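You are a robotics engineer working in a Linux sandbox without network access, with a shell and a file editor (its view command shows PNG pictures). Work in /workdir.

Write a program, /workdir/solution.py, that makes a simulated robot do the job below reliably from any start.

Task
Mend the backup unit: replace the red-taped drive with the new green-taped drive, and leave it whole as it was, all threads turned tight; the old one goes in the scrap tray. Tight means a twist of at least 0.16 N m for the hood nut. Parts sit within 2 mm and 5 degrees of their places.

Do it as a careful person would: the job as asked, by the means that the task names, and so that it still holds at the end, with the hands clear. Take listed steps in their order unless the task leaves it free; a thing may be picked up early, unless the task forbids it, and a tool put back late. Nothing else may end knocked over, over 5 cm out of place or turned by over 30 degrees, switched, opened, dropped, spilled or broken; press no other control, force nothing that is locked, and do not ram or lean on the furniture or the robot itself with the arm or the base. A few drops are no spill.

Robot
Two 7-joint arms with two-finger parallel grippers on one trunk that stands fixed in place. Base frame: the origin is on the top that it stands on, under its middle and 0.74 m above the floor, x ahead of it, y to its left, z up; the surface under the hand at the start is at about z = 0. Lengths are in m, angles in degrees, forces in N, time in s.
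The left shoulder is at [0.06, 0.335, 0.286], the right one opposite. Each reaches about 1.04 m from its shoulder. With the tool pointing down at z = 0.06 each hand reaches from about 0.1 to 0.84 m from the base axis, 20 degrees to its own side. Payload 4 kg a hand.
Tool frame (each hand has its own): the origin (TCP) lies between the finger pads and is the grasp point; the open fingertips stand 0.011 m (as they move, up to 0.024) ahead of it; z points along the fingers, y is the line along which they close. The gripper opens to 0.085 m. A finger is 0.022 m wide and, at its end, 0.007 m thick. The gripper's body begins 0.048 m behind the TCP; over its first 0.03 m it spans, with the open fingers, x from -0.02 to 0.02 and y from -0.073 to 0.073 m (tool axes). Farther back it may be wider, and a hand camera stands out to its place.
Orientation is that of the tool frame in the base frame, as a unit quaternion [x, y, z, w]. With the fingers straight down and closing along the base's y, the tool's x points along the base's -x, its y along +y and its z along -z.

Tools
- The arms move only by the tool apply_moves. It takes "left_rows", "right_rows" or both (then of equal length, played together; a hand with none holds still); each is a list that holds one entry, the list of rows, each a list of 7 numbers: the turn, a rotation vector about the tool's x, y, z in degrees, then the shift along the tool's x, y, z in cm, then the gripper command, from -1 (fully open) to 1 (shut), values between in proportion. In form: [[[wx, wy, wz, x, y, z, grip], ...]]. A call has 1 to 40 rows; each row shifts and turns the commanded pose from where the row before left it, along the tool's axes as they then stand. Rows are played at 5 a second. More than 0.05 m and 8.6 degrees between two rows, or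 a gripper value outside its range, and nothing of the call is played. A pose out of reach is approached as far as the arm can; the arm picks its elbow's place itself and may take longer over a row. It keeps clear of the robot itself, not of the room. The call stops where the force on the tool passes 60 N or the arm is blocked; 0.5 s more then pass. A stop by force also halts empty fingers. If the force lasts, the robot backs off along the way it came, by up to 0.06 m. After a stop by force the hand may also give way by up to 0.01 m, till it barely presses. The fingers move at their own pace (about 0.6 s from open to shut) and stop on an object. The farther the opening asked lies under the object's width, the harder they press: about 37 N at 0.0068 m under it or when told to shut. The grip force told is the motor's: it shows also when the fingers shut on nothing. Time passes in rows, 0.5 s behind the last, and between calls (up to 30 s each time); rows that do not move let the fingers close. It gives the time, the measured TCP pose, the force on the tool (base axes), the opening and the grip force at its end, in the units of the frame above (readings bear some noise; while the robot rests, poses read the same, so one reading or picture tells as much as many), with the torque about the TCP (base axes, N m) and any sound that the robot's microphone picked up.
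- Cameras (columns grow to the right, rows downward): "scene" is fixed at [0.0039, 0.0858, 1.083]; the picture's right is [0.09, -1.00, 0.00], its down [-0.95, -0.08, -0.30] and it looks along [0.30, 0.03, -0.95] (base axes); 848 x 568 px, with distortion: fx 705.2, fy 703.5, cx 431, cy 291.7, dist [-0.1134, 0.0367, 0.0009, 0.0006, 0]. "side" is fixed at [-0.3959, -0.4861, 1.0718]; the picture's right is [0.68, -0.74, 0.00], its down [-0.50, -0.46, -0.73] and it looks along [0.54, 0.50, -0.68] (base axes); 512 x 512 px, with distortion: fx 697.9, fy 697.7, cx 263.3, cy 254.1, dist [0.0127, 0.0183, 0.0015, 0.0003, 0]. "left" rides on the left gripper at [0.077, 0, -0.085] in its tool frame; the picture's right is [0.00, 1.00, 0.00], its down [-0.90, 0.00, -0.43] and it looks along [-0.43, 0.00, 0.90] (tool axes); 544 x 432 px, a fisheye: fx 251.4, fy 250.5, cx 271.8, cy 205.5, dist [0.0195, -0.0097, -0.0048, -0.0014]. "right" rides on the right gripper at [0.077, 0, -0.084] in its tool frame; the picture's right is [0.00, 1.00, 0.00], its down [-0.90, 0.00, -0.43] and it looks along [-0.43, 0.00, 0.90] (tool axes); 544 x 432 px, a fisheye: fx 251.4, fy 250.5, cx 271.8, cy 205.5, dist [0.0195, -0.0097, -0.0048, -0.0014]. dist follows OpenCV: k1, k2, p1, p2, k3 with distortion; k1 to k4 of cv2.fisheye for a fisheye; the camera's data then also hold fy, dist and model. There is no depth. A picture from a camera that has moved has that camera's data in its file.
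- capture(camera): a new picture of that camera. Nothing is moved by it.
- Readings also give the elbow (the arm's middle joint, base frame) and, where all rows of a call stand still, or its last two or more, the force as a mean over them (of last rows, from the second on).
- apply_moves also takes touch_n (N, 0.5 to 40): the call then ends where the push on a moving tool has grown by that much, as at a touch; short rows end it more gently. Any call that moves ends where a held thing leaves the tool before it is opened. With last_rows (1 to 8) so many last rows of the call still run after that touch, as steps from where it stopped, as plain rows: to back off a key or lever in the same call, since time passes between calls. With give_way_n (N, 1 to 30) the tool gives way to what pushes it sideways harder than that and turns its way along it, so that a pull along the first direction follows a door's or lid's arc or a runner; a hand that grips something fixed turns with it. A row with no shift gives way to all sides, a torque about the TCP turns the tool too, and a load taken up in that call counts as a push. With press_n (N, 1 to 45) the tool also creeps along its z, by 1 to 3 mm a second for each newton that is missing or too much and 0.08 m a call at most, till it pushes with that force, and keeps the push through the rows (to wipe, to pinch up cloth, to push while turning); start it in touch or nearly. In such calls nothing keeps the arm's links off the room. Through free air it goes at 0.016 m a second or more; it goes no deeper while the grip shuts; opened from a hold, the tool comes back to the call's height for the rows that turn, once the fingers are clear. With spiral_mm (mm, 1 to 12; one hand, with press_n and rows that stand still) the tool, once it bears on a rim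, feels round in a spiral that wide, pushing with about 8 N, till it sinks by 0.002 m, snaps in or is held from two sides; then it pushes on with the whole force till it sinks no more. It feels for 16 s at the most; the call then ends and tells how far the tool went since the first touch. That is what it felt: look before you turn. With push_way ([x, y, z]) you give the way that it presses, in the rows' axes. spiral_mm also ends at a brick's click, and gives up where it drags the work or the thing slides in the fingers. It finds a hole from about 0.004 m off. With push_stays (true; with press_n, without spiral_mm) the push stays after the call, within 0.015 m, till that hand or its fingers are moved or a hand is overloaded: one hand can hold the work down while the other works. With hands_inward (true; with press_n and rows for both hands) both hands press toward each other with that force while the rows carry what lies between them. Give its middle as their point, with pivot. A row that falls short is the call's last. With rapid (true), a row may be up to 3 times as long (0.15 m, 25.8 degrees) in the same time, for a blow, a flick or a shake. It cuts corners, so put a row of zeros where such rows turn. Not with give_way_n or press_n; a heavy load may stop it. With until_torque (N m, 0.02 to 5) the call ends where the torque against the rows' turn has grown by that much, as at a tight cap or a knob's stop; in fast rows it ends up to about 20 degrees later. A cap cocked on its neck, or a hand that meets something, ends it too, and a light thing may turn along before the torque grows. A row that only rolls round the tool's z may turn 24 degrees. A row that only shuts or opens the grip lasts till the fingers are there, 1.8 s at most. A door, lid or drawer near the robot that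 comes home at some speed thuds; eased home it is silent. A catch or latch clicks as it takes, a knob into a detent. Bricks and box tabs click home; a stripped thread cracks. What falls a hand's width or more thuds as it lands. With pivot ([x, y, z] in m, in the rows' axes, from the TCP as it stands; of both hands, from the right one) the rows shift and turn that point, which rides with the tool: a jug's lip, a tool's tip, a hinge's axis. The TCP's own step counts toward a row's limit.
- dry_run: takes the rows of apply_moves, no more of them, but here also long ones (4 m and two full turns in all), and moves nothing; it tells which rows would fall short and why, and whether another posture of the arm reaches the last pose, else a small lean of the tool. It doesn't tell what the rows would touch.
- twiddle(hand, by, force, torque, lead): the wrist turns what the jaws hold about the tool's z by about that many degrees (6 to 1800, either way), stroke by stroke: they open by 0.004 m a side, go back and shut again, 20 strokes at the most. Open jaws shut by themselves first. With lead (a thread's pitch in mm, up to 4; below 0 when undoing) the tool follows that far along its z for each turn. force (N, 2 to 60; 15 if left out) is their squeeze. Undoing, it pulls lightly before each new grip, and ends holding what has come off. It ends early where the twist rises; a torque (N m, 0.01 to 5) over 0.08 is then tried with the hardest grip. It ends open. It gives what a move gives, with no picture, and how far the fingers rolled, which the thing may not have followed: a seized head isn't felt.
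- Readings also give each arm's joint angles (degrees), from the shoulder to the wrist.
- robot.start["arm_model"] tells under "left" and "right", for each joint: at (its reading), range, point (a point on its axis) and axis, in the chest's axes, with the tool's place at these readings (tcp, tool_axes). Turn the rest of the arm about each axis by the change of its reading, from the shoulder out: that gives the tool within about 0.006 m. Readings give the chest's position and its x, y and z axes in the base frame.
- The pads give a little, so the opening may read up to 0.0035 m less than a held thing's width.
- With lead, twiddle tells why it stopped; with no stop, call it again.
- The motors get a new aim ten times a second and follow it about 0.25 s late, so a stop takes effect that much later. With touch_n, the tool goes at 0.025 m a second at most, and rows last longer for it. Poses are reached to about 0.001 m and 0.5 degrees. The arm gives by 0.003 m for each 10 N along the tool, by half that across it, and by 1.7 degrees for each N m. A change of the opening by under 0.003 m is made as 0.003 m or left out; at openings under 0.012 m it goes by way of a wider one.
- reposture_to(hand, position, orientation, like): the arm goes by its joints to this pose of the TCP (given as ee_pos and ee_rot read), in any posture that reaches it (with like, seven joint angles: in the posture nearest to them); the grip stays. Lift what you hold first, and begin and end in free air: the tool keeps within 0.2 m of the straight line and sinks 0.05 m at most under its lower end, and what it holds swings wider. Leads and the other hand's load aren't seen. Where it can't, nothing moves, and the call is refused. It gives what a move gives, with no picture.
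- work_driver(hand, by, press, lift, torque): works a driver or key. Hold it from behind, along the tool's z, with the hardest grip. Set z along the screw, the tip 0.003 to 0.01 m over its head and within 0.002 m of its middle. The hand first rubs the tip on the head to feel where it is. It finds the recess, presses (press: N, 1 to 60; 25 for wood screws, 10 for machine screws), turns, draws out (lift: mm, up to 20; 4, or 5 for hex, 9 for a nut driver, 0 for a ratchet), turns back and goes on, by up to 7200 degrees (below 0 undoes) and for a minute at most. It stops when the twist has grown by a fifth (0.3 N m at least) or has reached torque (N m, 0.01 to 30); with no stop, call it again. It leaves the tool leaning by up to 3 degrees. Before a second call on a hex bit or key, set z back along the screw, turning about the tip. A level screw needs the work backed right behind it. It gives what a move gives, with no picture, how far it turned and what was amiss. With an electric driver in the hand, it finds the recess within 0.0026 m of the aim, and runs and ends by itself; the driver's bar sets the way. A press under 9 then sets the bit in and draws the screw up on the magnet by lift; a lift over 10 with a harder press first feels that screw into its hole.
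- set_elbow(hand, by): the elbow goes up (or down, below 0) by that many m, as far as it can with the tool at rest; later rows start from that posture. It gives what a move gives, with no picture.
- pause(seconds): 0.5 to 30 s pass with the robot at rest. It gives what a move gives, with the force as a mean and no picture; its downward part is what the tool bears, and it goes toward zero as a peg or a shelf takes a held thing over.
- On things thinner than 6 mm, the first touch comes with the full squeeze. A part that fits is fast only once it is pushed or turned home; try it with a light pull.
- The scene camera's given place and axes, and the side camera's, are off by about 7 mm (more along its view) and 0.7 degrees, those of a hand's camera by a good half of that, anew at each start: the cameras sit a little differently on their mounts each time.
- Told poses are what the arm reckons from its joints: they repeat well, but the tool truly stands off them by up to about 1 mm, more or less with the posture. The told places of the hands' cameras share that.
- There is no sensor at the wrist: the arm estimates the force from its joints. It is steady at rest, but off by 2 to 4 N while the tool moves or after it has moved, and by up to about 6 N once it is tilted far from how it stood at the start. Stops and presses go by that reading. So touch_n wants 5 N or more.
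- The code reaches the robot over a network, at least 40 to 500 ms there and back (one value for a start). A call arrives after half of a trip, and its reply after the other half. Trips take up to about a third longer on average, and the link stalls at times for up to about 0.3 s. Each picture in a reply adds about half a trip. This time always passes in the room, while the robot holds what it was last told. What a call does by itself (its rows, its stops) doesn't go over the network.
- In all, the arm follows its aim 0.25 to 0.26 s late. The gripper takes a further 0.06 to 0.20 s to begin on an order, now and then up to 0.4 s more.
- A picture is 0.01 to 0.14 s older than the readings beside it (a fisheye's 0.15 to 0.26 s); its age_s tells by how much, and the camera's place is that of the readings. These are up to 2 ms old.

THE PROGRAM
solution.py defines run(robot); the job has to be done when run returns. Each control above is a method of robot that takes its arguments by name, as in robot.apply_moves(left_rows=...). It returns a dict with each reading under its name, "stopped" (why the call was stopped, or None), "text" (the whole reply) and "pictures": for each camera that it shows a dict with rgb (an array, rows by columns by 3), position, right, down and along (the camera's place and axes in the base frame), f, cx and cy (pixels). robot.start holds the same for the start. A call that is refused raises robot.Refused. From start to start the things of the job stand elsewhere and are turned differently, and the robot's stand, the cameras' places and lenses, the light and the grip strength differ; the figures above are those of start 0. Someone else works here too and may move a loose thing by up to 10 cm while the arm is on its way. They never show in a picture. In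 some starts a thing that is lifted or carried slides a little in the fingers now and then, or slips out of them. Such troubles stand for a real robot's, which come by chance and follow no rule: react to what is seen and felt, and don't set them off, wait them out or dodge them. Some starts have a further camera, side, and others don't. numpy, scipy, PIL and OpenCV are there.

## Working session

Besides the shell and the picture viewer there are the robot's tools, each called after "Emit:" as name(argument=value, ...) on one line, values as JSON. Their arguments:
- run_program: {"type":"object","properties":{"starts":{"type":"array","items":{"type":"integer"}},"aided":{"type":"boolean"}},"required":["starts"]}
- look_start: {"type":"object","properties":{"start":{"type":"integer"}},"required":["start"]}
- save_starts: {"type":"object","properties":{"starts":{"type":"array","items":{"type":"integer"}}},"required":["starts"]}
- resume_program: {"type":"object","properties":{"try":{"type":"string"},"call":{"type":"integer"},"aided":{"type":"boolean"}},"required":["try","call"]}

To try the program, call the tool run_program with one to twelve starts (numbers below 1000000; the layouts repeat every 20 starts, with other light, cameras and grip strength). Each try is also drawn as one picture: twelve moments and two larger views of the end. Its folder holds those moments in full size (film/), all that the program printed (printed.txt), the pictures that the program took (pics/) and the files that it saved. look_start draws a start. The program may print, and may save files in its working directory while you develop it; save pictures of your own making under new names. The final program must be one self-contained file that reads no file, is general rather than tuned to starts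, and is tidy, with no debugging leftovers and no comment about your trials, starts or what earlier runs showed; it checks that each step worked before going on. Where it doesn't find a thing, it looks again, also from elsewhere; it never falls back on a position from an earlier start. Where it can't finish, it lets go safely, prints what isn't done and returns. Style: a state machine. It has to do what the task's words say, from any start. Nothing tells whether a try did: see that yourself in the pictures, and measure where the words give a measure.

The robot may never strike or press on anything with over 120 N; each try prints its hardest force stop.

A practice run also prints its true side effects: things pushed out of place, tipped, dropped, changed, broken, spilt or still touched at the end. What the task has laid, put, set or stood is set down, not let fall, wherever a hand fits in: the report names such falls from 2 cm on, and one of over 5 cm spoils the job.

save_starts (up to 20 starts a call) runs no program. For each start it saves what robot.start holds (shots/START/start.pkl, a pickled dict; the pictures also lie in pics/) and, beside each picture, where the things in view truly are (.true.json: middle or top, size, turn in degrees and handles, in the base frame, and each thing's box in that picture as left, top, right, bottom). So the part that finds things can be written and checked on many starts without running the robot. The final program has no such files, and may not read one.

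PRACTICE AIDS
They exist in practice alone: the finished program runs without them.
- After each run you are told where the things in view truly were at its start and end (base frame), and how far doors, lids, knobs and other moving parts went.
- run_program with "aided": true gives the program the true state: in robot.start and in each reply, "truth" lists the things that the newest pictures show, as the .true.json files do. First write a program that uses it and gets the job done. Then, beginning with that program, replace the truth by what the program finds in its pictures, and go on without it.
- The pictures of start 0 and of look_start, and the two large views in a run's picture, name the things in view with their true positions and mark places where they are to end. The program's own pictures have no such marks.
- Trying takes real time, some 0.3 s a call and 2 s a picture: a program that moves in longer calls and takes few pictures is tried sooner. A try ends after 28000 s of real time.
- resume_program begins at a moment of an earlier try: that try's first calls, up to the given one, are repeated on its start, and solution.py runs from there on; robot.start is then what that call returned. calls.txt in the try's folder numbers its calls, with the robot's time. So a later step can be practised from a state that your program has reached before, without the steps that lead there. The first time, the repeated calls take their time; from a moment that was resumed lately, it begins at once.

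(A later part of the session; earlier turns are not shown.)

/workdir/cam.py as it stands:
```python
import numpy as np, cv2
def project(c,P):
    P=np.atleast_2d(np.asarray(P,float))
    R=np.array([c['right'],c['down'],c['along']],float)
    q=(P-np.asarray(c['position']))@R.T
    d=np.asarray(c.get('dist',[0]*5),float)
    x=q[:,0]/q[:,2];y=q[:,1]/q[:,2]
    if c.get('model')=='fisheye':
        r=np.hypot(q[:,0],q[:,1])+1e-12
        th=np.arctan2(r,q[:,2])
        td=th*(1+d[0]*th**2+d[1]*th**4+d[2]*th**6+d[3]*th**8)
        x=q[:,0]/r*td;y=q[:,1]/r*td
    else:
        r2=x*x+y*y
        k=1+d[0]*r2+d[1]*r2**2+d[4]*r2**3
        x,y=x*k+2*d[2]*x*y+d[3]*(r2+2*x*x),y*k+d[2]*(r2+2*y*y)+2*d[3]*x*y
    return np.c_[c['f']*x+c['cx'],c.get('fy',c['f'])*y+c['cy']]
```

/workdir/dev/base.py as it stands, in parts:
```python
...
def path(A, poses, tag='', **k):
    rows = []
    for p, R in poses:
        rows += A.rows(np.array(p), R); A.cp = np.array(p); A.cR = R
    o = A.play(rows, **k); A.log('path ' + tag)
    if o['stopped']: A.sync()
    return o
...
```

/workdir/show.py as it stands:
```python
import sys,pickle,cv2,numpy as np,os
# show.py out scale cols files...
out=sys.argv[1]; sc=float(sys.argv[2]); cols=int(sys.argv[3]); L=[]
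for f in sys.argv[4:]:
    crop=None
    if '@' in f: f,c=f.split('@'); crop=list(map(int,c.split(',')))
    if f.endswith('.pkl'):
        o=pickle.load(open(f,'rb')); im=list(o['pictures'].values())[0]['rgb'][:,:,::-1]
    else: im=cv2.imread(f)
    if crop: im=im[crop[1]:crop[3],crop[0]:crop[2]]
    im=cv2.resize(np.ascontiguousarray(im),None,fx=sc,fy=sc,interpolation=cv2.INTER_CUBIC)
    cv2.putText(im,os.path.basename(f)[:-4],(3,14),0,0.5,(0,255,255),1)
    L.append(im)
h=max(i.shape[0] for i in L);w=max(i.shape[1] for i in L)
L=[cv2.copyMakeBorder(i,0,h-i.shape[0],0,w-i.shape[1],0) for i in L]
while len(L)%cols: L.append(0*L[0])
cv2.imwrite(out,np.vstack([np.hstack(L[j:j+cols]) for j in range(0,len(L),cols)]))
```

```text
truly, at the start (base frame, m): black hood middle [0.29, 0.1, 0.123], turned -90.0 degrees; green-taped drive middle [0.325, -0.05, 0.058], turned -90.0 degrees; hood nut middle [0.29, 0.166, 0.141], turned -90.0 degrees; hood nut middle [0.29, 0.034, 0.141], turned -90.0 degrees; scrap top [0.325, -0.185, 0.012], turned -90.0 degrees; rumpled work t-shirt middle [0.592, -0.107, 0.044], its own corners (two of the hem, then the upper outer ends) [[0.498, -0.115, 0.003], [0.602, -0.089, 0.002], [0.511, -0.236, 0.012], [0.523, -0.048, 0.001]], the middle of its top edge [0.702, -0.139, 0.005], 12% lying open; drive leaflet middle [0.632, 0.234, 0.133], turned -89.0 degrees; scrap tray middle [0.325, -0.185, 0.026], turned -90.0 degrees; backup unit case middle [0.29, 0.1, 0.077], turned -90.0 degrees; teal work board middle [0.345, 0.1, 0.019], turned -90.0 degrees
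truly, at the end (base frame, m): black hood middle [0.29, 0.1, 0.123], turned -90.0 degrees; green-taped drive middle [0.325, -0.05, 0.235], turned -90.0 degrees; hood nut middle [0.29, 0.166, 0.141], turned -90.0 degrees; hood nut middle [0.29, 0.034, 0.141], turned -90.0 degrees; scrap top [0.325, -0.185, 0.012], turned -90.0 degrees; backup unit case middle [0.29, 0.1, 0.077], turned -90.0 degrees; scrap tray middle [0.325, -0.185, 0.026], turned -90.0 degrees; teal work board middle [0.345, 0.1, 0.019], turned -90.0 degrees; rumpled work t-shirt middle [0.592, -0.107, 0.044], its own corners (two of the hem, then the upper outer ends) [[0.498, -0.115, 0.003], [0.602, -0.089, 0.002], [0.511, -0.236, 0.012], [0.523, -0.048, 0.001]], the middle of its top edge [0.702, -0.139, 0.005], 12% lying open
 22. 152. 232.] tray [0.325, -0.185] -90.0
20 k4 w=85.1 G [0.325, -0.05, 0.058] y-90.0 t0 inhand [ -47. -146.  232.] tray [0.325, -0.185] -90.0
21 k5 w=85.1 G [0.325, -0.05, 0.058] y-90.0 t0 inhand [ -18. -146.  132.] tray [0.325, -0.185] -90.0
24 k6 w=85.1 G [0.325, -0.05, 0.058] y-90.0 t0 inhand [-90. -81. 132.] tray [0.325, -0.185] -90.0
26 k7 w=85.1 G [0.325, -0.05, 0.058] y-90.0 t0 inhand [-84.  35. 132.] tray [0.325, -0.185] -90.0
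28 k8 w=85.1 G [0.325, -0.05, 0.058] y-90.0 t0 inhand [-216.   35.  131.] tray [0.325, -0.185] -90.0
30 g1 w=85.1 G [0.325, -0.05, 0.058] y-90.0 t0 inhand [  1.   1. 162.] tray [0.325, -0.185] -90.0
31 near w=85.1 G [0.325, -0.05, 0.058] y-90.0 t0 inhand [ 1.  0. 72.] tray [0.325, -0.185] -90.0
32 down w=85.1 G [0.325, -0.05, 0.058] y-90.0 t0 inhand [ 0. -0. 44.] tray [0.325, -0.185] -90.0
34 grip  p=325.1 -50.3 102.9 e=0.1 -0.3 -0.1 a=-0.0 0.2 0.2 w=70.0/36 F=-0.3 -1.1 1.1 T=0.16 0.02 0.05 
34 grip w=70.0 G [0.325, -0.05, 0.058] y-90.0 t0 inhand [ 0.  0. 45.] tray [0.325, -0.185] -90.0
35 carry w=70.0 G [0.326, -0.05, 0.095] y-90.0 t0 inhand [ 0.  1. 45.] tray [0.325, -0.185] -90.0
36 carry w=70.0 G [0.325, -0.05, 0.146] y-90.0 t0 inhand [ 1. -0. 44.] tray [0.325, -0.185] -90.0
37 carry w=70.0 G [0.325, -0.05, 0.215] y-90.0 t0 inhand [ 0.  0. 45.] tray [0.325, -0.185] -90.0
38 carry w=70.0 G [0.411, -0.05, 0.215] y-90.0 t0 inhand [ 1.  1. 44.] tray [0.325, -0.185] -90.0
40 carry w=70.0 G [0.41, 0.086, 0.214] y-90.0 t0 inhand [ 1.  0. 45.] tray [0.325, -0.185] -90.0
41 carry w=70.0 G [0.29, 0.085, 0.235] y-90.0 t0 inhand [ 0.  1. 44.] tray [0.325, -0.185] -90.0
43 carry w=70.0 G [0.325, -0.05, 0.235] y-90.0 t0 inhand [ 1. -0. 45.] tray [0.325, -0.185] -90.0
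44 carry w=70.0 G [0.326, -0.05, 0.094] y-90.0 t0 inhand [ 0.  1. 45.] tray [0.325, -0.185] -90.0
45 carry w=70.0 G [0.325, -0.05, 0.145] y-90.0 t0 inhand [ 1. -0. 45.] tray [0.325, -0.185] -90.0
46 carry w=70.0 G [0.325, -0.05, 0.215] y-90.0 t0 inhand [ 1.  0. 45.] tray [0.325, -0.185] -90.0
48 carry w=70.0 G [0.411, -0.049, 0.214] y-90.0 t0 inhand [ 1.  1. 45.] tray [0.325, -0.185] -90.0
49 carry w=70.0 G [0.41, 0.086, 0.215] y-90.0 t0 inhand [ 1.  0. 44.] tray [0.325, -0.185] -90.0
50 carry w=70.0 G [0.29, 0.085, 0.234] y-90.0 t0 inhand [ 0. -0. 45.] tray [0.325, -0.185] -90.0
52 carry w=70.0 G [0.325, -0.05, 0.235] y-90.0 t0 inhand [ 1.  0. 44.] tray [0.325, -0.185] -90.0
52 end w=70.0 G [0.325, -0.05, 0.235] y-90.0 t0 inhand [ 1.  0. 44.] tray [0.325, -0.185] -90.0

start 10: the program ran to its end; ended at 69 s after 44 calls; force stops 0; side effects: bu new is still touched; picture: runs/013_start10/film.png
truly, at the start (base frame, m): black hood middle [0.29, 0.1, 0.123], turned -90.0 degrees; green-taped drive middle [0.325, -0.05, 0.058], turned -90.0 degrees; hood nut middle [0.29, 0.166, 0.141], turned -90.0 degrees; hood nut middle [0.29, 0.034, 0.141], turned -90.0 degrees; scrap top [0.325, -0.185, 0.012], turned -90.0 degrees; drive leaflet middle [0.623, 0.215, 0.133], turned -86.0 degrees; scrap tray middle [0.325, -0.185, 0.026], turned -90.0 degrees; backup unit case middle [0.29, 0.1, 0.077], turned -90.0 degrees; rumpled work t-shirt middle [0.592, -0.107, 0.044], its own corners (two of the hem, then the upper outer ends) [[0.498, -0.115, 0.003], [0.602, -0.089, 0.002], [0.511, -0.236, 0.012], [0.523, -0.048, 0.001]], the middle of its top edge [0.702, -0.139, 0.005], 12% lying open; teal work board middle [0.345, 0.1, 0.019], turned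 -90.0 degrees
truly, at the end (base frame, m): black hood middle [0.29, 0.1, 0.123], turned -90.0 degrees; green-taped drive middle [0.325, -0.05, 0.235], turned -90.0 degrees; hood nut middle [0.29, 0.166, 0.141], turned -90.0 degrees; hood nut middle [0.29, 0.034, 0.141], turned -90.0 degrees; scrap top [0.325, -0.185, 0.012], turned -90.0 degrees; backup unit case middle [0.29, 0.1, 0.077], turned -90.0 degrees; scrap tray middle [0.325, -0.185, 0.026], turned -90.0 degrees; teal work board middle [0.345, 0.1, 0.019], turned -90.0 degrees; rumpled work t-shirt middle [0.592, -0.107, 0.044], its own corners (two of the hem, then the upper outer ends) [[0.498, -0.115, 0.003], [0.602, -0.089, 0.002], [0.511, -0.236, 0.012], [0.523, -0.048, 0.001]], the middle of its top edge [0.702, -0.139, 0.005], 12% lying open; drive leaflet middle [0.623, 0.215, 0.133], turned -86.0 degrees
. 152. 232.] tray [0.325, -0.185] -90.0
24 k4 w=85.1 G [0.325, -0.05, 0.058] y-90.0 t0 inhand [ -49. -147.  231.] tray [0.325, -0.185] -90.0
27 k5 w=85.1 G [0.325, -0.05, 0.058] y-90.0 t0 inhand [ -18. -146.  132.] tray [0.325, -0.185] -90.0
30 k6 w=85.1 G [0.325, -0.05, 0.058] y-90.0 t0 inhand [-91. -82. 132.] tray [0.325, -0.185] -90.0
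33 k7 w=85.1 G [0.325, -0.05, 0.058] y-90.0 t0 inhand [-84.  35. 132.] tray [0.325, -0.185] -90.0
36 k8 w=85.1 G [0.325, -0.05, 0.058] y-90.0 t0 inhand [-216.   36.  131.] tray [0.325, -0.185] -90.0
40 g1 w=85.1 G [0.325, -0.05, 0.058] y-90.0 t0 inhand [  1.  -0. 161.] tray [0.325, -0.185] -90.0
42 near w=85.1 G [0.325, -0.05, 0.058] y-90.0 t0 inhand [ 0.  0. 71.] tray [0.325, -0.185] -90.0
43 down w=85.1 G [0.325, -0.05, 0.058] y-90.0 t0 inhand [-0.  1. 44.] tray [0.325, -0.185] -90.0
45 grip  p=324.9 -49.7 102.3 e=-0.1 0.3 -0.7 a=-0.2 -0.2 -0.2 w=70.1/37 F=1.5 -0.3 -1.0 T=0.07 0.13 -0.12 
45 grip w=70.1 G [0.325, -0.05, 0.058] y-90.0 t0 inhand [-0. -0. 44.] tray [0.325, -0.185] -90.0
46 carry w=70.1 G [0.325, -0.05, 0.095] y-90.0 t0 inhand [ 0.  0. 44.] tray [0.325, -0.185] -90.0
48 carry w=70.1 G [0.325, -0.05, 0.146] y-90.0 t0 inhand [-0.  0. 44.] tray [0.325, -0.185] -90.0
49 carry w=70.1 G [0.324, -0.05, 0.215] y-90.0 t0 inhand [ 0. -0. 44.] tray [0.325, -0.185] -90.0
51 carry w=70.1 G [0.41, -0.05, 0.215] y-90.0 t0 inhand [ 0.  0. 44.] tray [0.325, -0.185] -90.0
53 carry w=70.1 G [0.41, 0.085, 0.215] y-90.0 t0 inhand [-0.  0. 44.] tray [0.325, -0.185] -90.0
54 carry w=70.1 G [0.289, 0.085, 0.236] y-90.0 t0 inhand [-0. -0. 44.] tray [0.325, -0.185] -90.0
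56 carry w=70.1 G [0.325, -0.051, 0.234] y-90.0 t0 inhand [-1.  0. 45.] tray [0.325, -0.185] -90.0
59 carry w=70.1 G [0.325, -0.05, 0.095] y-90.0 t0 inhand [-0. -0. 45.] tray [0.325, -0.185] -90.0
60 carry w=70.1 G [0.325, -0.05, 0.146] y-90.0 t0 inhand [-1.  0. 44.] tray [0.325, -0.185] -90.0
62 carry w=70.1 G [0.325, -0.05, 0.216] y-90.0 t0 inhand [-0.  0. 45.] tray [0.325, -0.185] -90.0
63 carry w=70.1 G [0.41, -0.05, 0.214] y-90.0 t0 inhand [-0. -0. 45.] tray [0.325, -0.185] -90.0
65 carry w=70.1 G [0.409, 0.086, 0.215] y-90.0 t0 inhand [ 0. -0. 44.] tray [0.325, -0.185] -90.0
66 carry w=70.1 G [0.29, 0.085, 0.235] y-90.0 t0 inhand [-0.  0. 44.] tray [0.325, -0.185] -90.0
68 carry w=70.1 G [0.325, -0.05, 0.235] y-90.0 t0 inhand [-0. -0. 44.] tray [0.325, -0.185] -90.0
68 end w=70.1 G [0.325, -0.05, 0.235] y-90.0 t0 inhand [-0. -0. 44.] tray [0.325, -0.185] -90.0

start 11: the program ran to its end; ended at 51 s after 44 calls; force stops 0; side effects: bu new is still touched; picture: runs/013_start11/film.png
truly, at the start (base frame, m): black hood middle [0.29, 0.1, 0.123], turned -90.0 degrees; green-taped drive middle [0.325, -0.05, 0.058], turned -90.0 degrees; hood nut middle [0.29, 0.166, 0.141], turned -90.0 degrees; hood nut middle [0.29, 0.034, 0.141], turned -90.0 degrees; scrap top [0.325, -0.185, 0.012], turned -90.0 degrees; drive leaflet middle [0.605, 0.337, 0.133], turned -88.0 degrees; rumpled work t-shirt middle [0.592, -0.107, 0.044], its own corners (two of the hem, then the upper outer ends) [[0.498, -0.115, 0.003], [0.602, -0.089, 0.002], [0.511, -0.236, 0.012], [0.523, -0.048, 0.001]], the middle of its top edge [0.702, -0.139, 0.005], 12% lying open; scrap tray middle [0.325, -0.185, 0.026], turned -90.0 degrees; backup unit case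 middle [0.29, 0.1, 0.077], turned -90.0 degrees; teal work board middle [0.345, 0.1, 0.019], turned -90.0 degrees
truly, at the end (base frame, m): black hood middle [0.29, 0.1, 0.123], turned -90.0 degrees; green-taped drive middle [0.325, -0.05, 0.226], turned -90.0 degrees; hood nut middle [0.29, 0.166, 0.141], turned -90.0 degrees; hood nut middle [0.29, 0.034, 0.141], turned -90.0 degrees; scrap top [0.325, -0.185, 0.012], turned -90.0 degrees; backup unit case middle [0.29, 0.1, 0.077], turned -90.0 degrees; scrap tray middle [0.325, -0.185, 0.026], turned -90.0 degrees; teal work board middle [0.345, 0.1, 0.019], turned -90.0 degrees; rumpled work t-shirt middle [0.592, -0.107, 0.044], its own corners (two of the hem, then the upper outer ends) [[0.498, -0.115, 0.003], [0.602, -0.089, 0.002], [0.511, -0.236, 0.012], [0.523, -0.048, 0.001]], the middle of its top edge [0.702, -0.139, 0.005], 12% lying open
 23. 153. 232.] tray [0.325, -0.185] -90.0
20 k4 w=85.1 G [0.325, -0.05, 0.058] y-90.0 t0 inhand [ -47. -146.  232.] tray [0.325, -0.185] -90.0
21 k5 w=85.1 G [0.325, -0.05, 0.058] y-90.0 t0 inhand [ -17. -147.  132.] tray [0.325, -0.185] -90.0
24 k6 w=85.1 G [0.325, -0.05, 0.058] y-90.0 t0 inhand [-92. -81. 133.] tray [0.325, -0.185] -90.0
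26 k7 w=85.1 G [0.325, -0.05, 0.058] y-90.0 t0 inhand [-84.  35. 132.] tray [0.325, -0.185] -90.0
28 k8 w=85.1 G [0.325, -0.05, 0.058] y-90.0 t0 inhand [-216.   36.  131.] tray [0.325, -0.185] -90.0
30 g1 w=85.1 G [0.325, -0.05, 0.058] y-90.0 t0 inhand [  0.   1. 162.] tray [0.325, -0.185] -90.0
31 near w=85.1 G [0.325, -0.05, 0.058] y-90.0 t0 inhand [ 0.  0. 72.] tray [0.325, -0.185] -90.0
32 down w=85.1 G [0.325, -0.05, 0.058] y-90.0 t0 inhand [ 0.  1. 45.] tray [0.325, -0.185] -90.0
34 grip  p=324.5 -50.3 103.6 e=-0.5 -0.3 0.6 a=-0.1 0.1 -0.2 w=70.1/24 F=-0.6 -0.7 2.3 T=0.21 -0.19 -0.03 
34 grip w=70.1 G [0.325, -0.05, 0.058] y-90.0 t0 inhand [ 0.  1. 46.] tray [0.325, -0.185] -90.0
34 carry w=70.1 G [0.325, -0.05, 0.095] y-90.0 t0 inhand [ 1.  1. 46.] tray [0.325, -0.185] -90.0
35 carry w=70.1 G [0.325, -0.05, 0.145] y-90.0 t0 inhand [ 0.  1. 45.] tray [0.325, -0.185] -90.0
36 carry w=70.1 G [0.325, -0.05, 0.215] y-90.0 t0 inhand [ 0.  0. 45.] tray [0.325, -0.185] -90.0
38 carry w=70.1 G [0.41, -0.05, 0.214] y-90.0 t0 inhand [ 0.  0. 46.] tray [0.325, -0.185] -90.0
39 carry w=70.1 G [0.41, 0.086, 0.215] y-90.0 t0 inhand [ 0.  1. 45.] tray [0.325, -0.185] -90.0
40 carry w=70.1 G [0.29, 0.085, 0.235] y-90.0 t0 inhand [-0.  1. 46.] tray [0.325, -0.185] -90.0
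42 carry w=70.1 G [0.325, -0.05, 0.231] y-90.0 t0 inhand [ 0.  0. 50.] tray [0.325, -0.185] -90.0
43 carry w=70.1 G [0.325, -0.051, 0.09] y-90.0 t1 inhand [-1.  0. 50.] tray [0.325, -0.185] -90.0
44 carry w=70.1 G [0.325, -0.05, 0.141] y-90.0 t1 inhand [ 0.  1. 49.] tray [0.325, -0.185] -90.0
45 carry w=70.1 G [0.325, -0.05, 0.211] y-90.0 t1 inhand [ 0.  1. 50.] tray [0.325, -0.185] -90.0
46 carry w=70.1 G [0.41, -0.05, 0.206] y-90.0 t1 inhand [-0.  0. 54.] tray [0.325, -0.185] -90.0
48 carry w=70.1 G [0.41, 0.086, 0.205] y-90.0 t1 inhand [ 0.  1. 55.] tray [0.325, -0.185] -90.0
49 carry w=70.1 G [0.29, 0.085, 0.226] y-90.0 t1 inhand [ 0.  0. 54.] tray [0.325, -0.185] -90.0
51 carry w=70.1 G [0.325, -0.05, 0.226] y-90.0 t1 inhand [ 0. -0. 55.] tray [0.325, -0.185] -90.0
51 end w=70.1 G [0.325, -0.05, 0.226] y-90.0 t1 inhand [ 0. -0. 55.] tray [0.325, -0.185] -90.0

start 18: the program ran to its end; ended at 52 s after 44 calls; force stops 0; side effects: bu new is still touched; picture: runs/013_start18/film.png
truly, at the start (base frame, m): black hood middle [0.29, 0.15, 0.123], turned -90.0 degrees; green-taped drive middle [0.325, 0.0, 0.058], turned -90.0 degrees; hood nut middle [0.29, 0.216, 0.141], turned -90.0 degrees; hood nut middle [0.29, 0.084, 0.141], turned -90.0 degrees; scrap top [0.288, -0.092, 0.012], turned 9.0 degrees; backup unit case middle [0.29, 0.15, 0.077], turned -90.0 degrees; teal work board middle [0.345, 0.15, 0.019], turned -90.0 degrees; scrap tray middle [0.288, -0.092, 0.026], turned 9.0 degrees; drive leaflet middle [0.617, 0.304, 0.133], turned -87.0 degrees; rumpled work t-shirt middle [0.592, -0.057, 0.044], its own corners (two of the hem, then the upper outer ends) [[0.498, -0.065, 0.003], [0.602, -0.039, 0.002], [0.511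, -0.186, 0.012], [0.523, 0.002, 0.001]], the middle of its top edge [0.702, -0.089, 0.005], 12% lying open
truly, at the end (base frame, m): black hood middle [0.29, 0.15, 0.123], turned -90.0 degrees; green-taped drive middle [0.325, 0.0, 0.235], turned -90.0 degrees; hood nut middle [0.29, 0.216, 0.141], turned -90.0 degrees; hood nut middle [0.29, 0.084, 0.141], turned -90.0 degrees; scrap top [0.288, -0.092, 0.012], turned 9.0 degrees; scrap tray middle [0.288, -0.092, 0.026], turned 9.0 degrees; backup unit case middle [0.29, 0.15, 0.077], turned -90.0 degrees; teal work board middle [0.345, 0.15, 0.019], turned -90.0 degrees; rumpled work t-shirt middle [0.592, -0.057, 0.044], its own corners (two of the hem, then the upper outer ends) [[0.498, -0.065, 0.003], [0.602, -0.039, 0.002], [0.511, -0.186, 0.012], [0.523, 0.002, 0.001]], the middle of its top edge [0.702, -0.089, 0.005], 12% lying open
52. 153. 131.] tray [0.288, -0.092] 9.0
14 k3 w=85.1 G [0.325, 0.0, 0.058] y-90.0 t0 inhand [ 21. 154. 231.] tray [0.288, -0.092] 9.0
19 k4 w=85.1 G [0.325, 0.0, 0.058] y-90.0 t0 inhand [ -49. -145.  231.] tray [0.288, -0.092] 9.0
21 k5 w=85.1 G [0.325, 0.0, 0.058] y-90.0 t0 inhand [ -19. -146.  131.] tray [0.288, -0.092] 9.0
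23 k6 w=85.1 G [0.325, 0.0, 0.058] y-90.0 t0 inhand [-91. -81. 131.] tray [0.288, -0.092] 9.0
26 k7 w=85.1 G [0.325, 0.0, 0.058] y-90.0 t0 inhand [-84.  35. 131.] tray [0.288, -0.092] 9.0
28 k8 w=85.1 G [0.325, 0.0, 0.058] y-90.0 t0 inhand [-217.   36.  131.] tray [0.288, -0.092] 9.0
30 g1 w=85.1 G [0.325, 0.0, 0.058] y-90.0 t0 inhand [ -0.   1. 161.] tray [0.288, -0.092] 9.0
31 near w=85.1 G [0.325, 0.0, 0.058] y-90.0 t0 inhand [-0.  0. 71.] tray [0.288, -0.092] 9.0
32 down w=85.1 G [0.325, 0.0, 0.058] y-90.0 t0 inhand [-0.  0. 44.] tray [0.288, -0.092] 9.0
34 grip  p=324.6 0.1 102.7 e=-0.4 0.1 -0.3 a=0.1 0.1 0.1 w=70.0/30 F=2.3 0.4 0.4 T=0.04 0.42 0.17 
34 grip w=70.0 G [0.325, 0.0, 0.058] y-90.0 t0 inhand [-0.  0. 45.] tray [0.288, -0.092] 9.0
35 carry w=70.0 G [0.324, -0.001, 0.095] y-90.0 t0 inhand [-1. -0. 44.] tray [0.288, -0.092] 9.0
36 carry w=70.0 G [0.325, 0.0, 0.145] y-90.0 t0 inhand [-0.  0. 44.] tray [0.288, -0.092] 9.0
37 carry w=70.0 G [0.324, 0.0, 0.215] y-90.0 t0 inhand [ 0. -0. 45.] tray [0.288, -0.092] 9.0
38 carry w=70.0 G [0.41, 0.0, 0.215] y-90.0 t0 inhand [ 0. -0. 44.] tray [0.288, -0.092] 9.0
40 carry w=70.0 G [0.41, 0.135, 0.214] y-90.0 t0 inhand [-1. -0. 45.] tray [0.288, -0.092] 9.0
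41 carry w=70.0 G [0.289, 0.135, 0.235] y-90.0 t0 inhand [-1. -0. 45.] tray [0.288, -0.092] 9.0
42 carry w=70.0 G [0.325, 0.0, 0.235] y-90.0 t0 inhand [ 0.  0. 45.] tray [0.288, -0.092] 9.0
44 carry w=70.0 G [0.325, 0.0, 0.095] y-90.0 t0 inhand [ 0.  1. 44.] tray [0.288, -0.092] 9.0
45 carry w=70.0 G [0.325, 0.0, 0.145] y-90.0 t0 inhand [-0.  0. 44.] tray [0.288, -0.092] 9.0
46 carry w=70.0 G [0.325, 0.0, 0.215] y-90.0 t0 inhand [-1.  0. 44.] tray [0.288, -0.092] 9.0
48 carry w=70.0 G [0.41, 0.0, 0.214] y-90.0 t0 inhand [-1. -0. 45.] tray [0.288, -0.092] 9.0
49 carry w=70.0 G [0.409, 0.136, 0.214] y-90.0 t0 inhand [ 0. -0. 44.] tray [0.288, -0.092] 9.0
50 carry w=70.0 G [0.29, 0.135, 0.235] y-90.0 t0 inhand [ 0. -0. 45.] tray [0.288, -0.092] 9.0
52 carry w=70.0 G [0.325, 0.0, 0.235] y-90.0 t0 inhand [ 0. -0. 45.] tray [0.288, -0.092] 9.0
52 end w=70.0 G [0.325, 0.0, 0.235] y-90.0 t0 inhand [ 0. -0. 45.] tray [0.288, -0.092] 9.0
```

```bash
cd /workdir; python show.py a.png 0.5 6 runs/013_start*/v0.pkl runs/013_start*/k0.pkl runs/013_start1/k{1,2,3,4,5,6}.pkl; grep -c . runs/013_start2/printed.txt; grep -h "head pan" runs/013_start*/printed.txt | sed 's/.*head/head/' | sort | uniq -c
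```

```text
59
     29 head pan, tilt: [0.7, 60.5]
```

View /workdir/a.png

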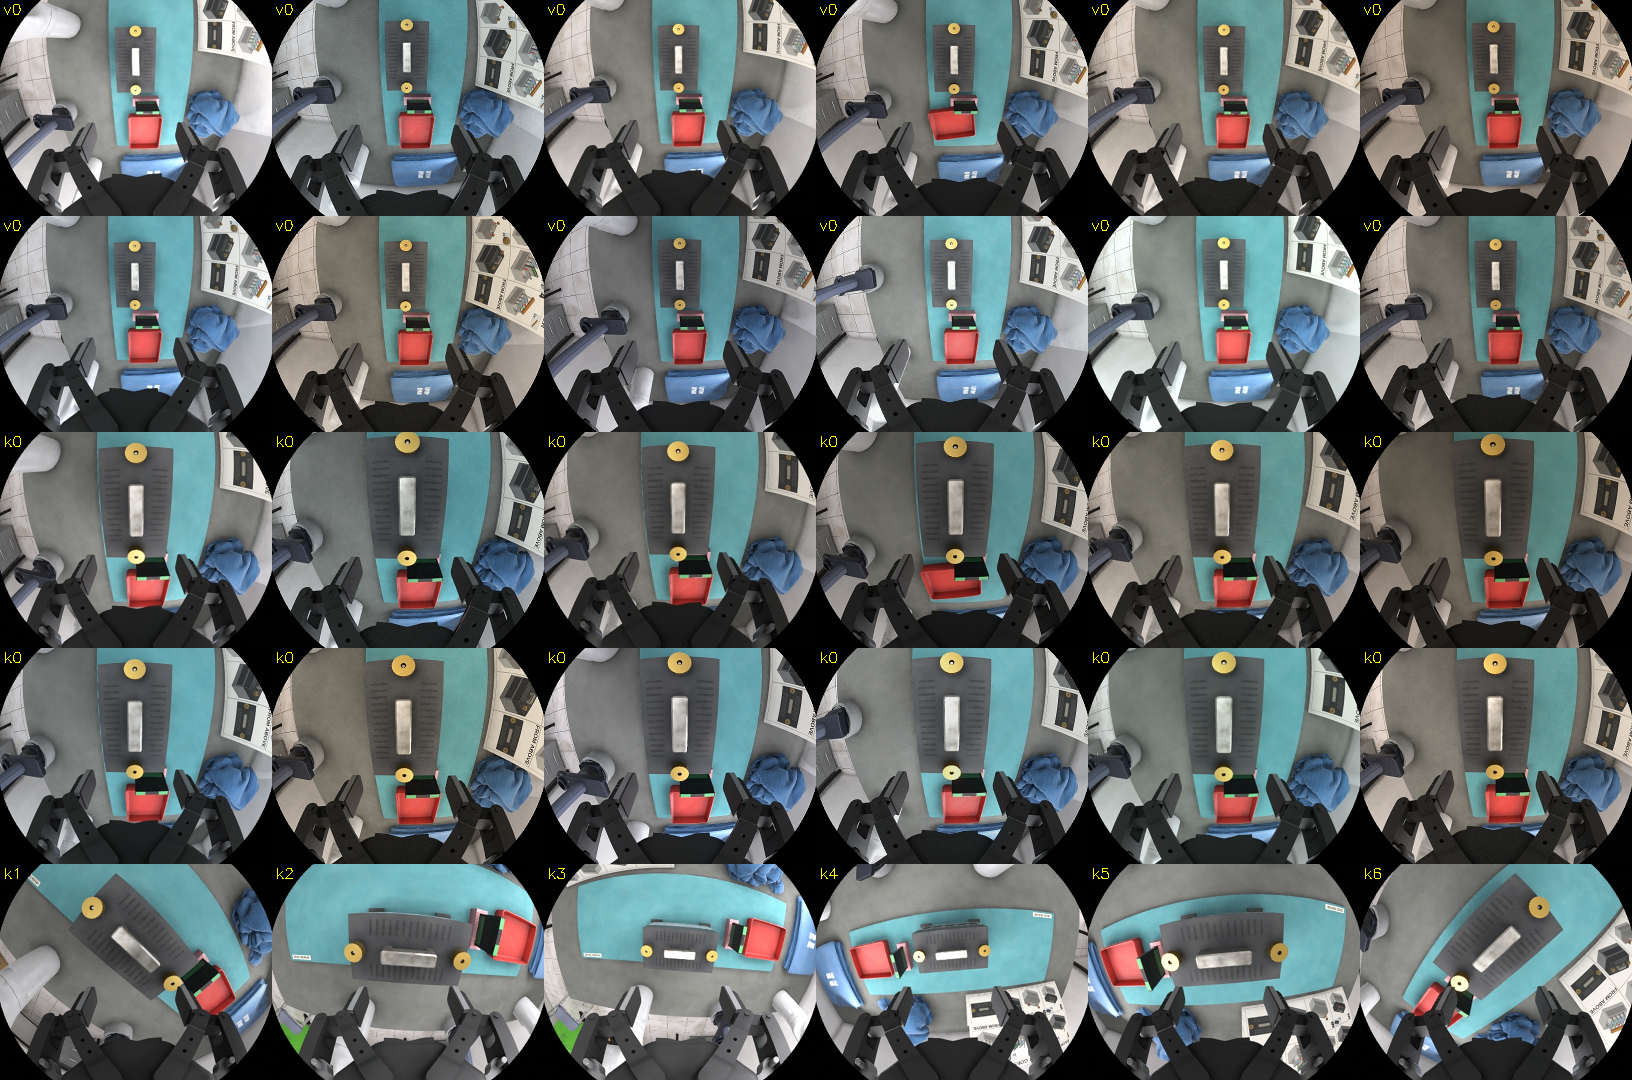

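```bash
cd /workdir; cat > dev/v1.py <<'E'
import pickle,glob,numpy as np,cv2,sys
sys.path.insert(0,'/workdir')
from cam import project
def rect(p,c,z,half,res):
    g=np.arange(-half,half+res/2,res); X,Y=np.meshgrid(c[0]+g,c[1]-g)
    uv=project(p,np.c_[X.ravel(),Y.ravel(),np.full(X.size,z)]).astype(np.float32).reshape(*X.shape,2)
    return cv2.remap(p['rgb'],uv,None,cv2.INTER_CUBIC)
rows=[]
for d in sorted(glob.glob('runs/013_start*')):
    r=[]
    for k in ['v0']+[f'k{i}' for i in range(9)]:
        o=pickle.load(open(f'{d}/{k}.pkl','rb')); p=o['pictures']['right']
        if k=='v0': nuts=[t['centre'] for t in o['truth'] if t['name']=='hood nut']
        for n in nuts: r.append(rect(p,n,0.149,0.02,0.0005))
    rows.append(np.hstack(r))
cv2.imwrite('a.png',np.vstack(rows)[:,:,::-1])
E
python dev/v1.py
```

```text
(no output)
```

View /workdir/a.png

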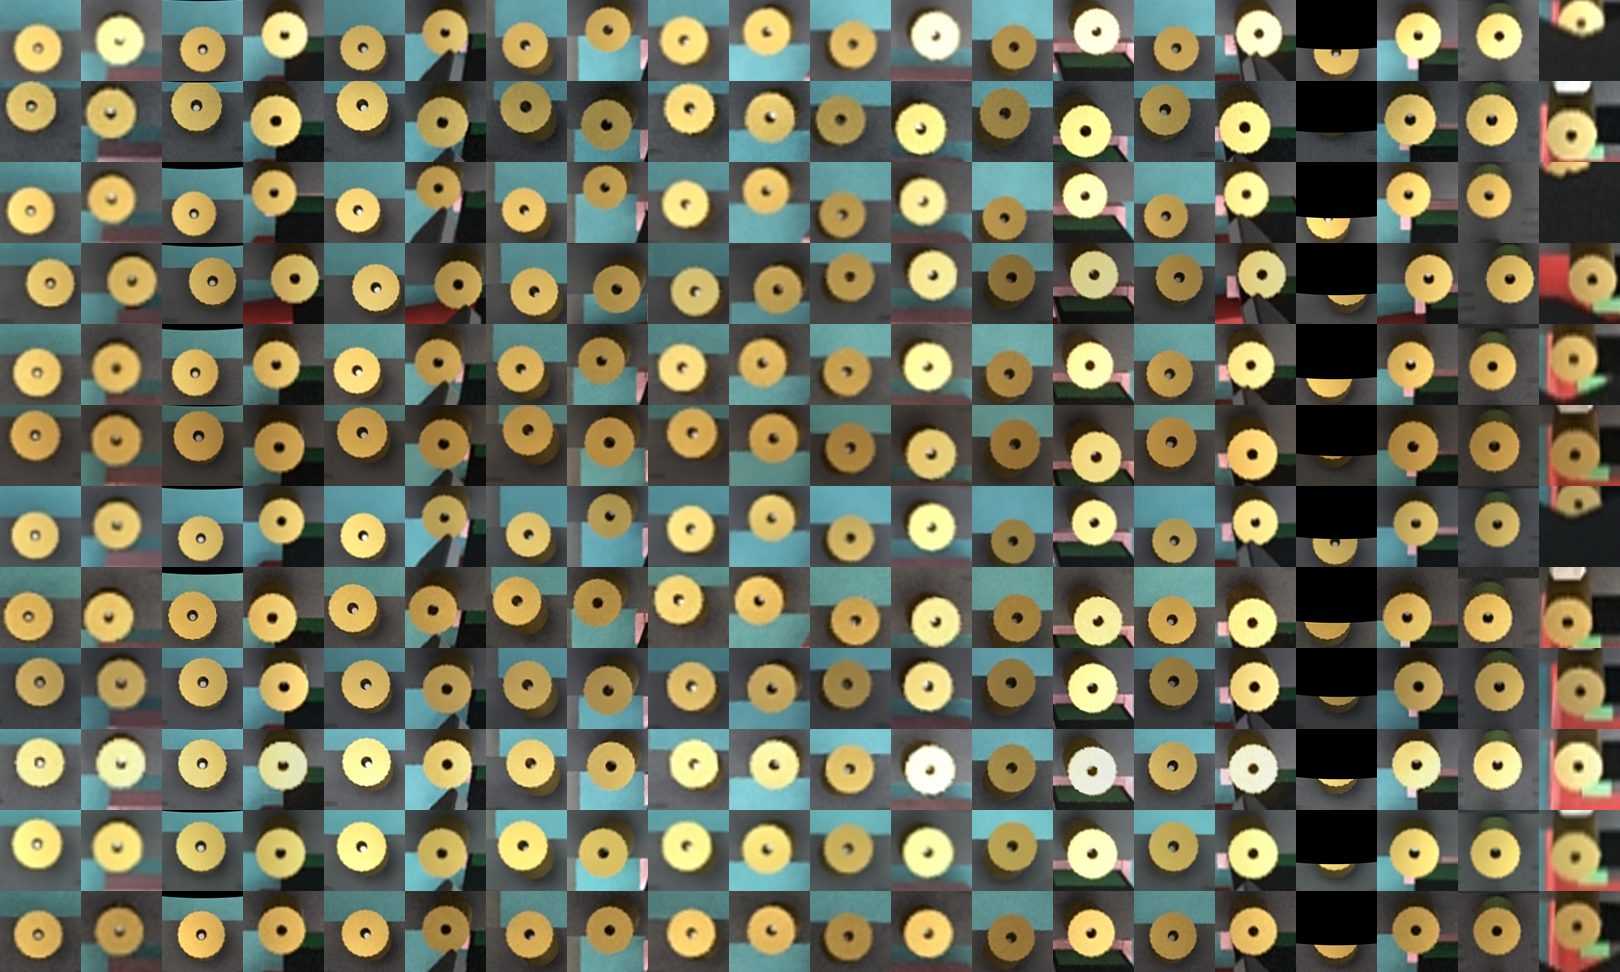

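```bash
cd /workdir; cat > dev/v2.py <<'E'
import pickle,glob,numpy as np,cv2,sys
from scipy.optimize import least_squares
from scipy.spatial.transform import Rotation as Rot
from scipy.ndimage import map_coordinates
np.set_printoptions(precision=2,suppress=True,linewidth=170)
class View:
    def __init__(s,p,mount=np.zeros(6)):
        s.p=p; s.rgb=p['rgb'].astype(np.float32); s.setm(mount)
    def setm(s,m):
        p=s.p; R=Rot.from_matrix(np.array([p['right'],p['down'],p['along']]).T)
        s.pos=p['position']+R.apply(m[:3]); s.R=(R*Rot.from_rotvec(m[3:])).as_matrix()
    def project(s,P):
        q=(P-s.pos)@s.R; p=s.p; d=p['dist']
        r=np.hypot(q[...,0],q[...,1])+1e-12; th=np.arctan2(r,q[...,2]); t2=th*th
        k=th*(1+t2*(d[0]+t2*(d[1]+t2*(d[2]+t2*d[3]))))/r
        return np.stack([p['f']*q[...,0]*k+p['cx'],p['fy']*q[...,1]*k+p['cy']],-1)
    def colours(s,P):
        uv=s.project(P).astype(np.float32)
        return cv2.remap(s.rgb,uv,None,cv2.INTER_LINEAR)
def disc(v,c,z=0.149):
    g=np.arange(-0.03,0.0301,0.001); X,Y=np.meshgrid(c[0]+g,c[1]+g)
    im=v.colours(np.dstack([X,Y,X*0+z]))
    k=np.hypot(*np.mgrid[-15:16,-15:16]); ann=((k>4)&(k<10)).astype(np.float32); ann/=ann.sum(); out=((k>13)&(k<15)).astype(np.float32); out/=out.sum()
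    m=cv2.filter2D(im,-1,ann); sd=np.sqrt(np.maximum(cv2.filter2D(im*im,-1,ann)-m*m,0).sum(2))
    sc=(m[...,0]-cv2.filter2D(im[...,0],-1,out))-sd
    i,j=np.unravel_index(np.argmax(sc),sc.shape); c=np.array([X[i,j],Y[i,j],z])
    a=np.linspace(0,2*np.pi,48,endpoint=False); N=np.c_[np.cos(a),np.sin(a),0*a]
    r=0.0115
    for it in range(3):
        S=np.arange(-0.004,0.00401,0.0001)
        col=v.colours(c+N[:,None]*(r+S)[None,:,None])
        d=np.linalg.norm(col-col[:,:8].mean(1,keepdims=True),axis=2)
        gr=cv2.GaussianBlur(np.gradient(d,axis=1),(0,0),3,sigmaY=0.01)
        e=r+S[np.argmax(gr,1)]
        f=least_squares(lambda x:(N[:,:2]@x[:2]+x[2]-e)*1000,[0,0,r],loss='cauchy',f_scale=0.3,x_scale=1e-3)
        c=c+[*f.x[:2],0]; r=f.x[2]
    return c,r,np.mean(abs(f.fun)<0.6)
for d in sorted(glob.glob('runs/013_start*')):
    V=[];obs=[]
    for k in ['v0']+[f'k{i}' for i in range(9)]:
        o=pickle.load(open(f'{d}/{k}.pkl','rb')); v=View(o['pictures']['right'])
        if k=='v0': nuts=np.array(sorted([t['centre'][:2]+[0.149] for t in o['truth'] if t['name']=='hood nut']))
        for j,n in enumerate(nuts):
            if (k,j) in (('k7',1),('k8',0)): continue
            c,r,q=disc(v,n)
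            if q>0.7: obs.append((v,j,v.project(c),np.linalg.norm(c-v.pos)/v.p['f'],k,r))
    def res(x,prior=True):
        out=[]
        c=x[6:8]; u=0.066*np.array([np.cos(x[8]),np.sin(x[8])]); P=[np.r_[c-u,0.149+x[9]],np.r_[c+u,0.149+x[9]]]
        for v,j,uv,s,k,r in obs:
            v.setm(x[:6]); out+=list((v.project(P[j])-uv)*s/0.0003)
        if not prior: return np.array(out)*0.3
        return np.r_[out,x[:3]/0.004,x[3:6]/0.008,x[9]/0.0007]
    f=least_squares(res,np.r_[np.zeros(6),nuts.mean(0)[:2],np.pi/2,0],x_scale=1e-3,loss='soft_l1')
    x=f.x; r=res(x,False); cov=np.sqrt(np.diag(np.linalg.inv(f.jac.T@f.jac)))
    print(d[9:],len(obs),'m',x[:3]*1000,np.degrees(x[3:6]),'c err',(x[6:8]-nuts.mean(0)[:2])*1000,'yaw %.2f dz %.2f rms %.2f max %.2f'%(np.degrees(x[8])-90,x[9]*1000,r.std(),abs(r).max()))
print(cov*1000)
E
python dev/v2.py
```

```text
start1 18 m [-1.18  0.38 -8.4 ] [0.2  0.46 0.35] c err [0.42 1.19] yaw 0.09 dz -0.11 rms 0.20 max 0.60
start10 18 m [-0.24  0.03  8.74] [-0.36  0.66  0.11] c err [-2.09  0.95] yaw -0.11 dz 0.10 rms 0.15 max 0.40
start11 18 m [  1.55   2.07 -11.36] [-0.14  0.28 -0.15] c err [-2.52 -0.27] yaw 0.11 dz -0.14 rms 0.11 max 0.31
start18 18 m [-3.78  2.75 -0.47] [ 0.27 -0.03  0.35] c err [ 1.8  -0.21] yaw -0.03 dz -0.04 rms 0.12 max 0.32
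start2 18 m [ 1.96 -0.14 -4.47] [ 0.02 -0.24 -0.12] c err [-2.17 -1.23] yaw 0.02 dz -0.09 rms 0.30 max 1.31
start3 18 m [ 2.81 -1.79  5.58] [-0.52  0.19  0.13] c err [1.33 0.91] yaw -0.05 dz 0.11 rms 0.14 max 0.34
start4 18 m [ 0.68  0.09 -9.74] [-0.38  0.35  0.37] c err [ 0.78 -1.06] yaw -0.22 dz -0.11 rms 0.20 max 0.69
start5 18 m [ 2.81 -3.1  -0.41] [ 0.08  0.56 -0.02] c err [-0.9  -1.31] yaw 0.02 dz 0.01 rms 0.11 max 0.25
start6 18 m [-0.92 -0.4   2.64] [-0.31  0.09  0.15] c err [-0.25  0.88] yaw -0.09 dz 0.08 rms 0.17 max 0.41
start7 18 m [1.32 0.49 1.7 ] [-0.21 -0.01 -0.05] c err [1.   1.08] yaw -0.01 dz 0.04 rms 0.14 max 0.32
start8 18 m [-0.63 -2.34  3.09] [-0.55  0.32 -0.11] c err [-1.13  0.47] yaw 0.00 dz 0.09 rms 0.17 max 0.44
start9 18 m [ 0.62  0.99 -1.83] [-0.06  0.08 -0.  ] c err [ 0.16 -1.21] yaw -0.10 dz -0.05 rms 0.17 max 0.48
[0.34 0.42 0.66 1.57 1.79 2.78 0.1  0.1  2.84 0.69]
```

```bash
cd /workdir; cat >> dev/v2.py <<'E'
E
python - <<'E'
import re
src=open('/workdir/dev/v2.py').read()
src=src.replace("print(cov*1000)","")
src=src.replace("    print(d[9:],len(obs)","""    M[d]=x
    for k in (0,2,5):
        o=pickle.load(open(f'{d}/r{k}.pkl','rb')); p=pickle.load(open(f'{d}/k{k}.pkl','rb'))['pictures']['right']
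        Rt=Rot.from_quat(o['right_ee_rot']); Rc=Rot.from_matrix(np.array([p['right'],p['down'],p['along']]).T)
        print('   told mount',Rt.inv().apply(p['position']-np.array(o['right_ee_pos']))*1000,(Rt.inv()*Rc).as_euler('yxz',degrees=True),p['f'],p['cx'],p['cy'],o['right_joint angles'])
    print(d[9:],len(obs)""").replace("for d in sorted(","M={}\nfor d in sorted(")
src+="\npickle.dump(M,open('dev/mounts.pkl','wb'))\n"
open('/workdir/dev/v3.py','w').write(src)
E
python dev/v3.py | head -24;  python show.py a.png 1 3 runs/013_start{1,10,11,18,2,4}/g2.pkl@100,150,444,432
```

```text
   told mount [ 77.9   0.8 -84.4] [ -0.05 -25.41  89.89] 251.4 271.8 205.5 [76.5, 36.4, 21.2, 77.1, -13.3, 68.9, 35.7]
   told mount [ 77.4   -1.27 -84.39] [ -0.05 -25.55  90.02] 251.4 271.8 205.5 [90.2, 44.0, 42.1, 71.7, -28.9, 74.6, -43.9]
   told mount [ 76.2    1.27 -84.29] [ -0.02 -25.42  89.96] 251.4 271.8 205.5 [66.5, 43.0, 6.0, 64.6, -4.3, 72.6, 114.1]
start1 18 m [-1.18  0.38 -8.4 ] [0.2  0.46 0.35] c err [0.42 1.19] yaw 0.09 dz -0.11 rms 0.20 max 0.60
   told mount [ 77.54  -1.6  -83.88] [ -0.13 -25.55  89.96] 251.4 271.8 205.5 [61.4, 24.8, 3.4, 95.5, -1.7, 59.7, 32.6]
   told mount [ 75.06  -0.73 -84.51] [ -0.07 -25.51  90.04] 251.4 271.8 205.5 [80.0, 29.2, 23.0, 92.3, -12.5, 61.1, -48.6]
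   told mount [ 78.58   0.73 -84.67] [  0.08 -25.42  90.02] 251.4 271.8 205.5 [52.4, 32.2, -10.1, 85.5, 6.2, 62.8, 111.5]
start10 18 m [-0.24  0.03  8.74] [-0.36  0.66  0.11] c err [-2.09  0.95] yaw -0.11 dz 0.10 rms 0.15 max 0.40
   told mount [ 75.47  -1.69 -83.01] [ -0.04 -25.43  90.02] 251.4 271.8 205.5 [61.9, 24.8, 4.2, 95.5, -2.0, 59.9, 33.0]
   told mount [ 74.06   0.75 -82.89] [  0.08 -25.42  90.11] 251.4 271.8 205.5 [81.5, 29.3, 25.7, 92.5, -14.3, 61.3, -47.0]
   told mount [ 77.7   -0.69 -83.01] [ -0.1  -25.43  89.98] 251.4 271.8 205.5 [52.9, 32.2, -9.2, 85.4, 5.7, 62.8, 111.8]
start11 18 m [  1.55   2.07 -11.36] [-0.14  0.28 -0.15] c err [-2.52 -0.27] yaw 0.11 dz -0.14 rms 0.11 max 0.31
   told mount [ 77.29   1.86 -84.51] [ -0.08 -25.47  89.8 ] 251.4 271.8 205.5 [70.7, 30.3, 13.9, 86.8, -7.9, 63.9, 34.7]
   told mount [ 78.71  -0.31 -84.59] [  0.   -25.5   89.88] 251.4 271.8 205.5 [86.7, 36.3, 33.4, 82.8, -20.8, 67.0, -45.4]
   told mount [ 75.38   0.27 -84.41] [  0.05 -25.55  89.88] 251.4 271.8 205.5 [59.8, 37.3, -2.5, 75.6, 1.5, 67.3, 112.5]
start18 18 m [-3.78  2.75 -0.47] [ 0.27 -0.03  0.35] c err [ 1.8  -0.21] yaw -0.03 dz -0.04 rms 0.12 max 0.32
   told mount [ 75.9   -1.32 -84.4 ] [  0.01 -25.47  90.  ] 251.4 271.8 205.5 [61.1, 24.9, 3.2, 95.5, -1.6, 59.8, 32.7]
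   told mount [ 75.36   1.36 -84.7 ] [ -0.07 -25.57  89.96] 251.4 271.8 205.5 [79.8, 29.1, 22.9, 92.4, -12.6, 60.9, -48.4]
   told mount [ 77.89  -1.66 -84.26] [  0.01 -25.36  89.97] 251.4 271.8 205.5 [51.4, 32.4, -11.4, 85.4, 6.9, 62.8, 110.7]
start2 18 m [ 1.96 -0.14 -4.47] [ 0.02 -0.24 -0.12] c err [-2.17 -1.23] yaw 0.02 dz -0.09 rms 0.30 max 1.31
   told mount [ 77.8    1.54 -84.4 ] [ -0.09 -25.44  89.97] 251.4 271.8 205.5 [42.3, 27.1, -24.5, 94.8, 12.6, 60.7, 19.4]
   told mount [ 78.63  -0.78 -84.45] [ -0.04 -25.57  90.03] 251.4 271.8 205.5 [62.2, 28.5, -3.8, 91.4, 2.2, 60.2, -61.8]
   told mount [ 75.16   0.94 -84.53] [  0.03 -25.5   90.09] 251.4 271.8 205.5 [35.1, 37.7, -39.9, 84.9, 25.1, 66.4, 95.6]
start3 18 m [ 2.81 -1.79  5.58] [-0.52  0.19  0.13] c err [1.33 0.91] yaw -0.05 dz 0.11 rms 0.14 max 0.34
```

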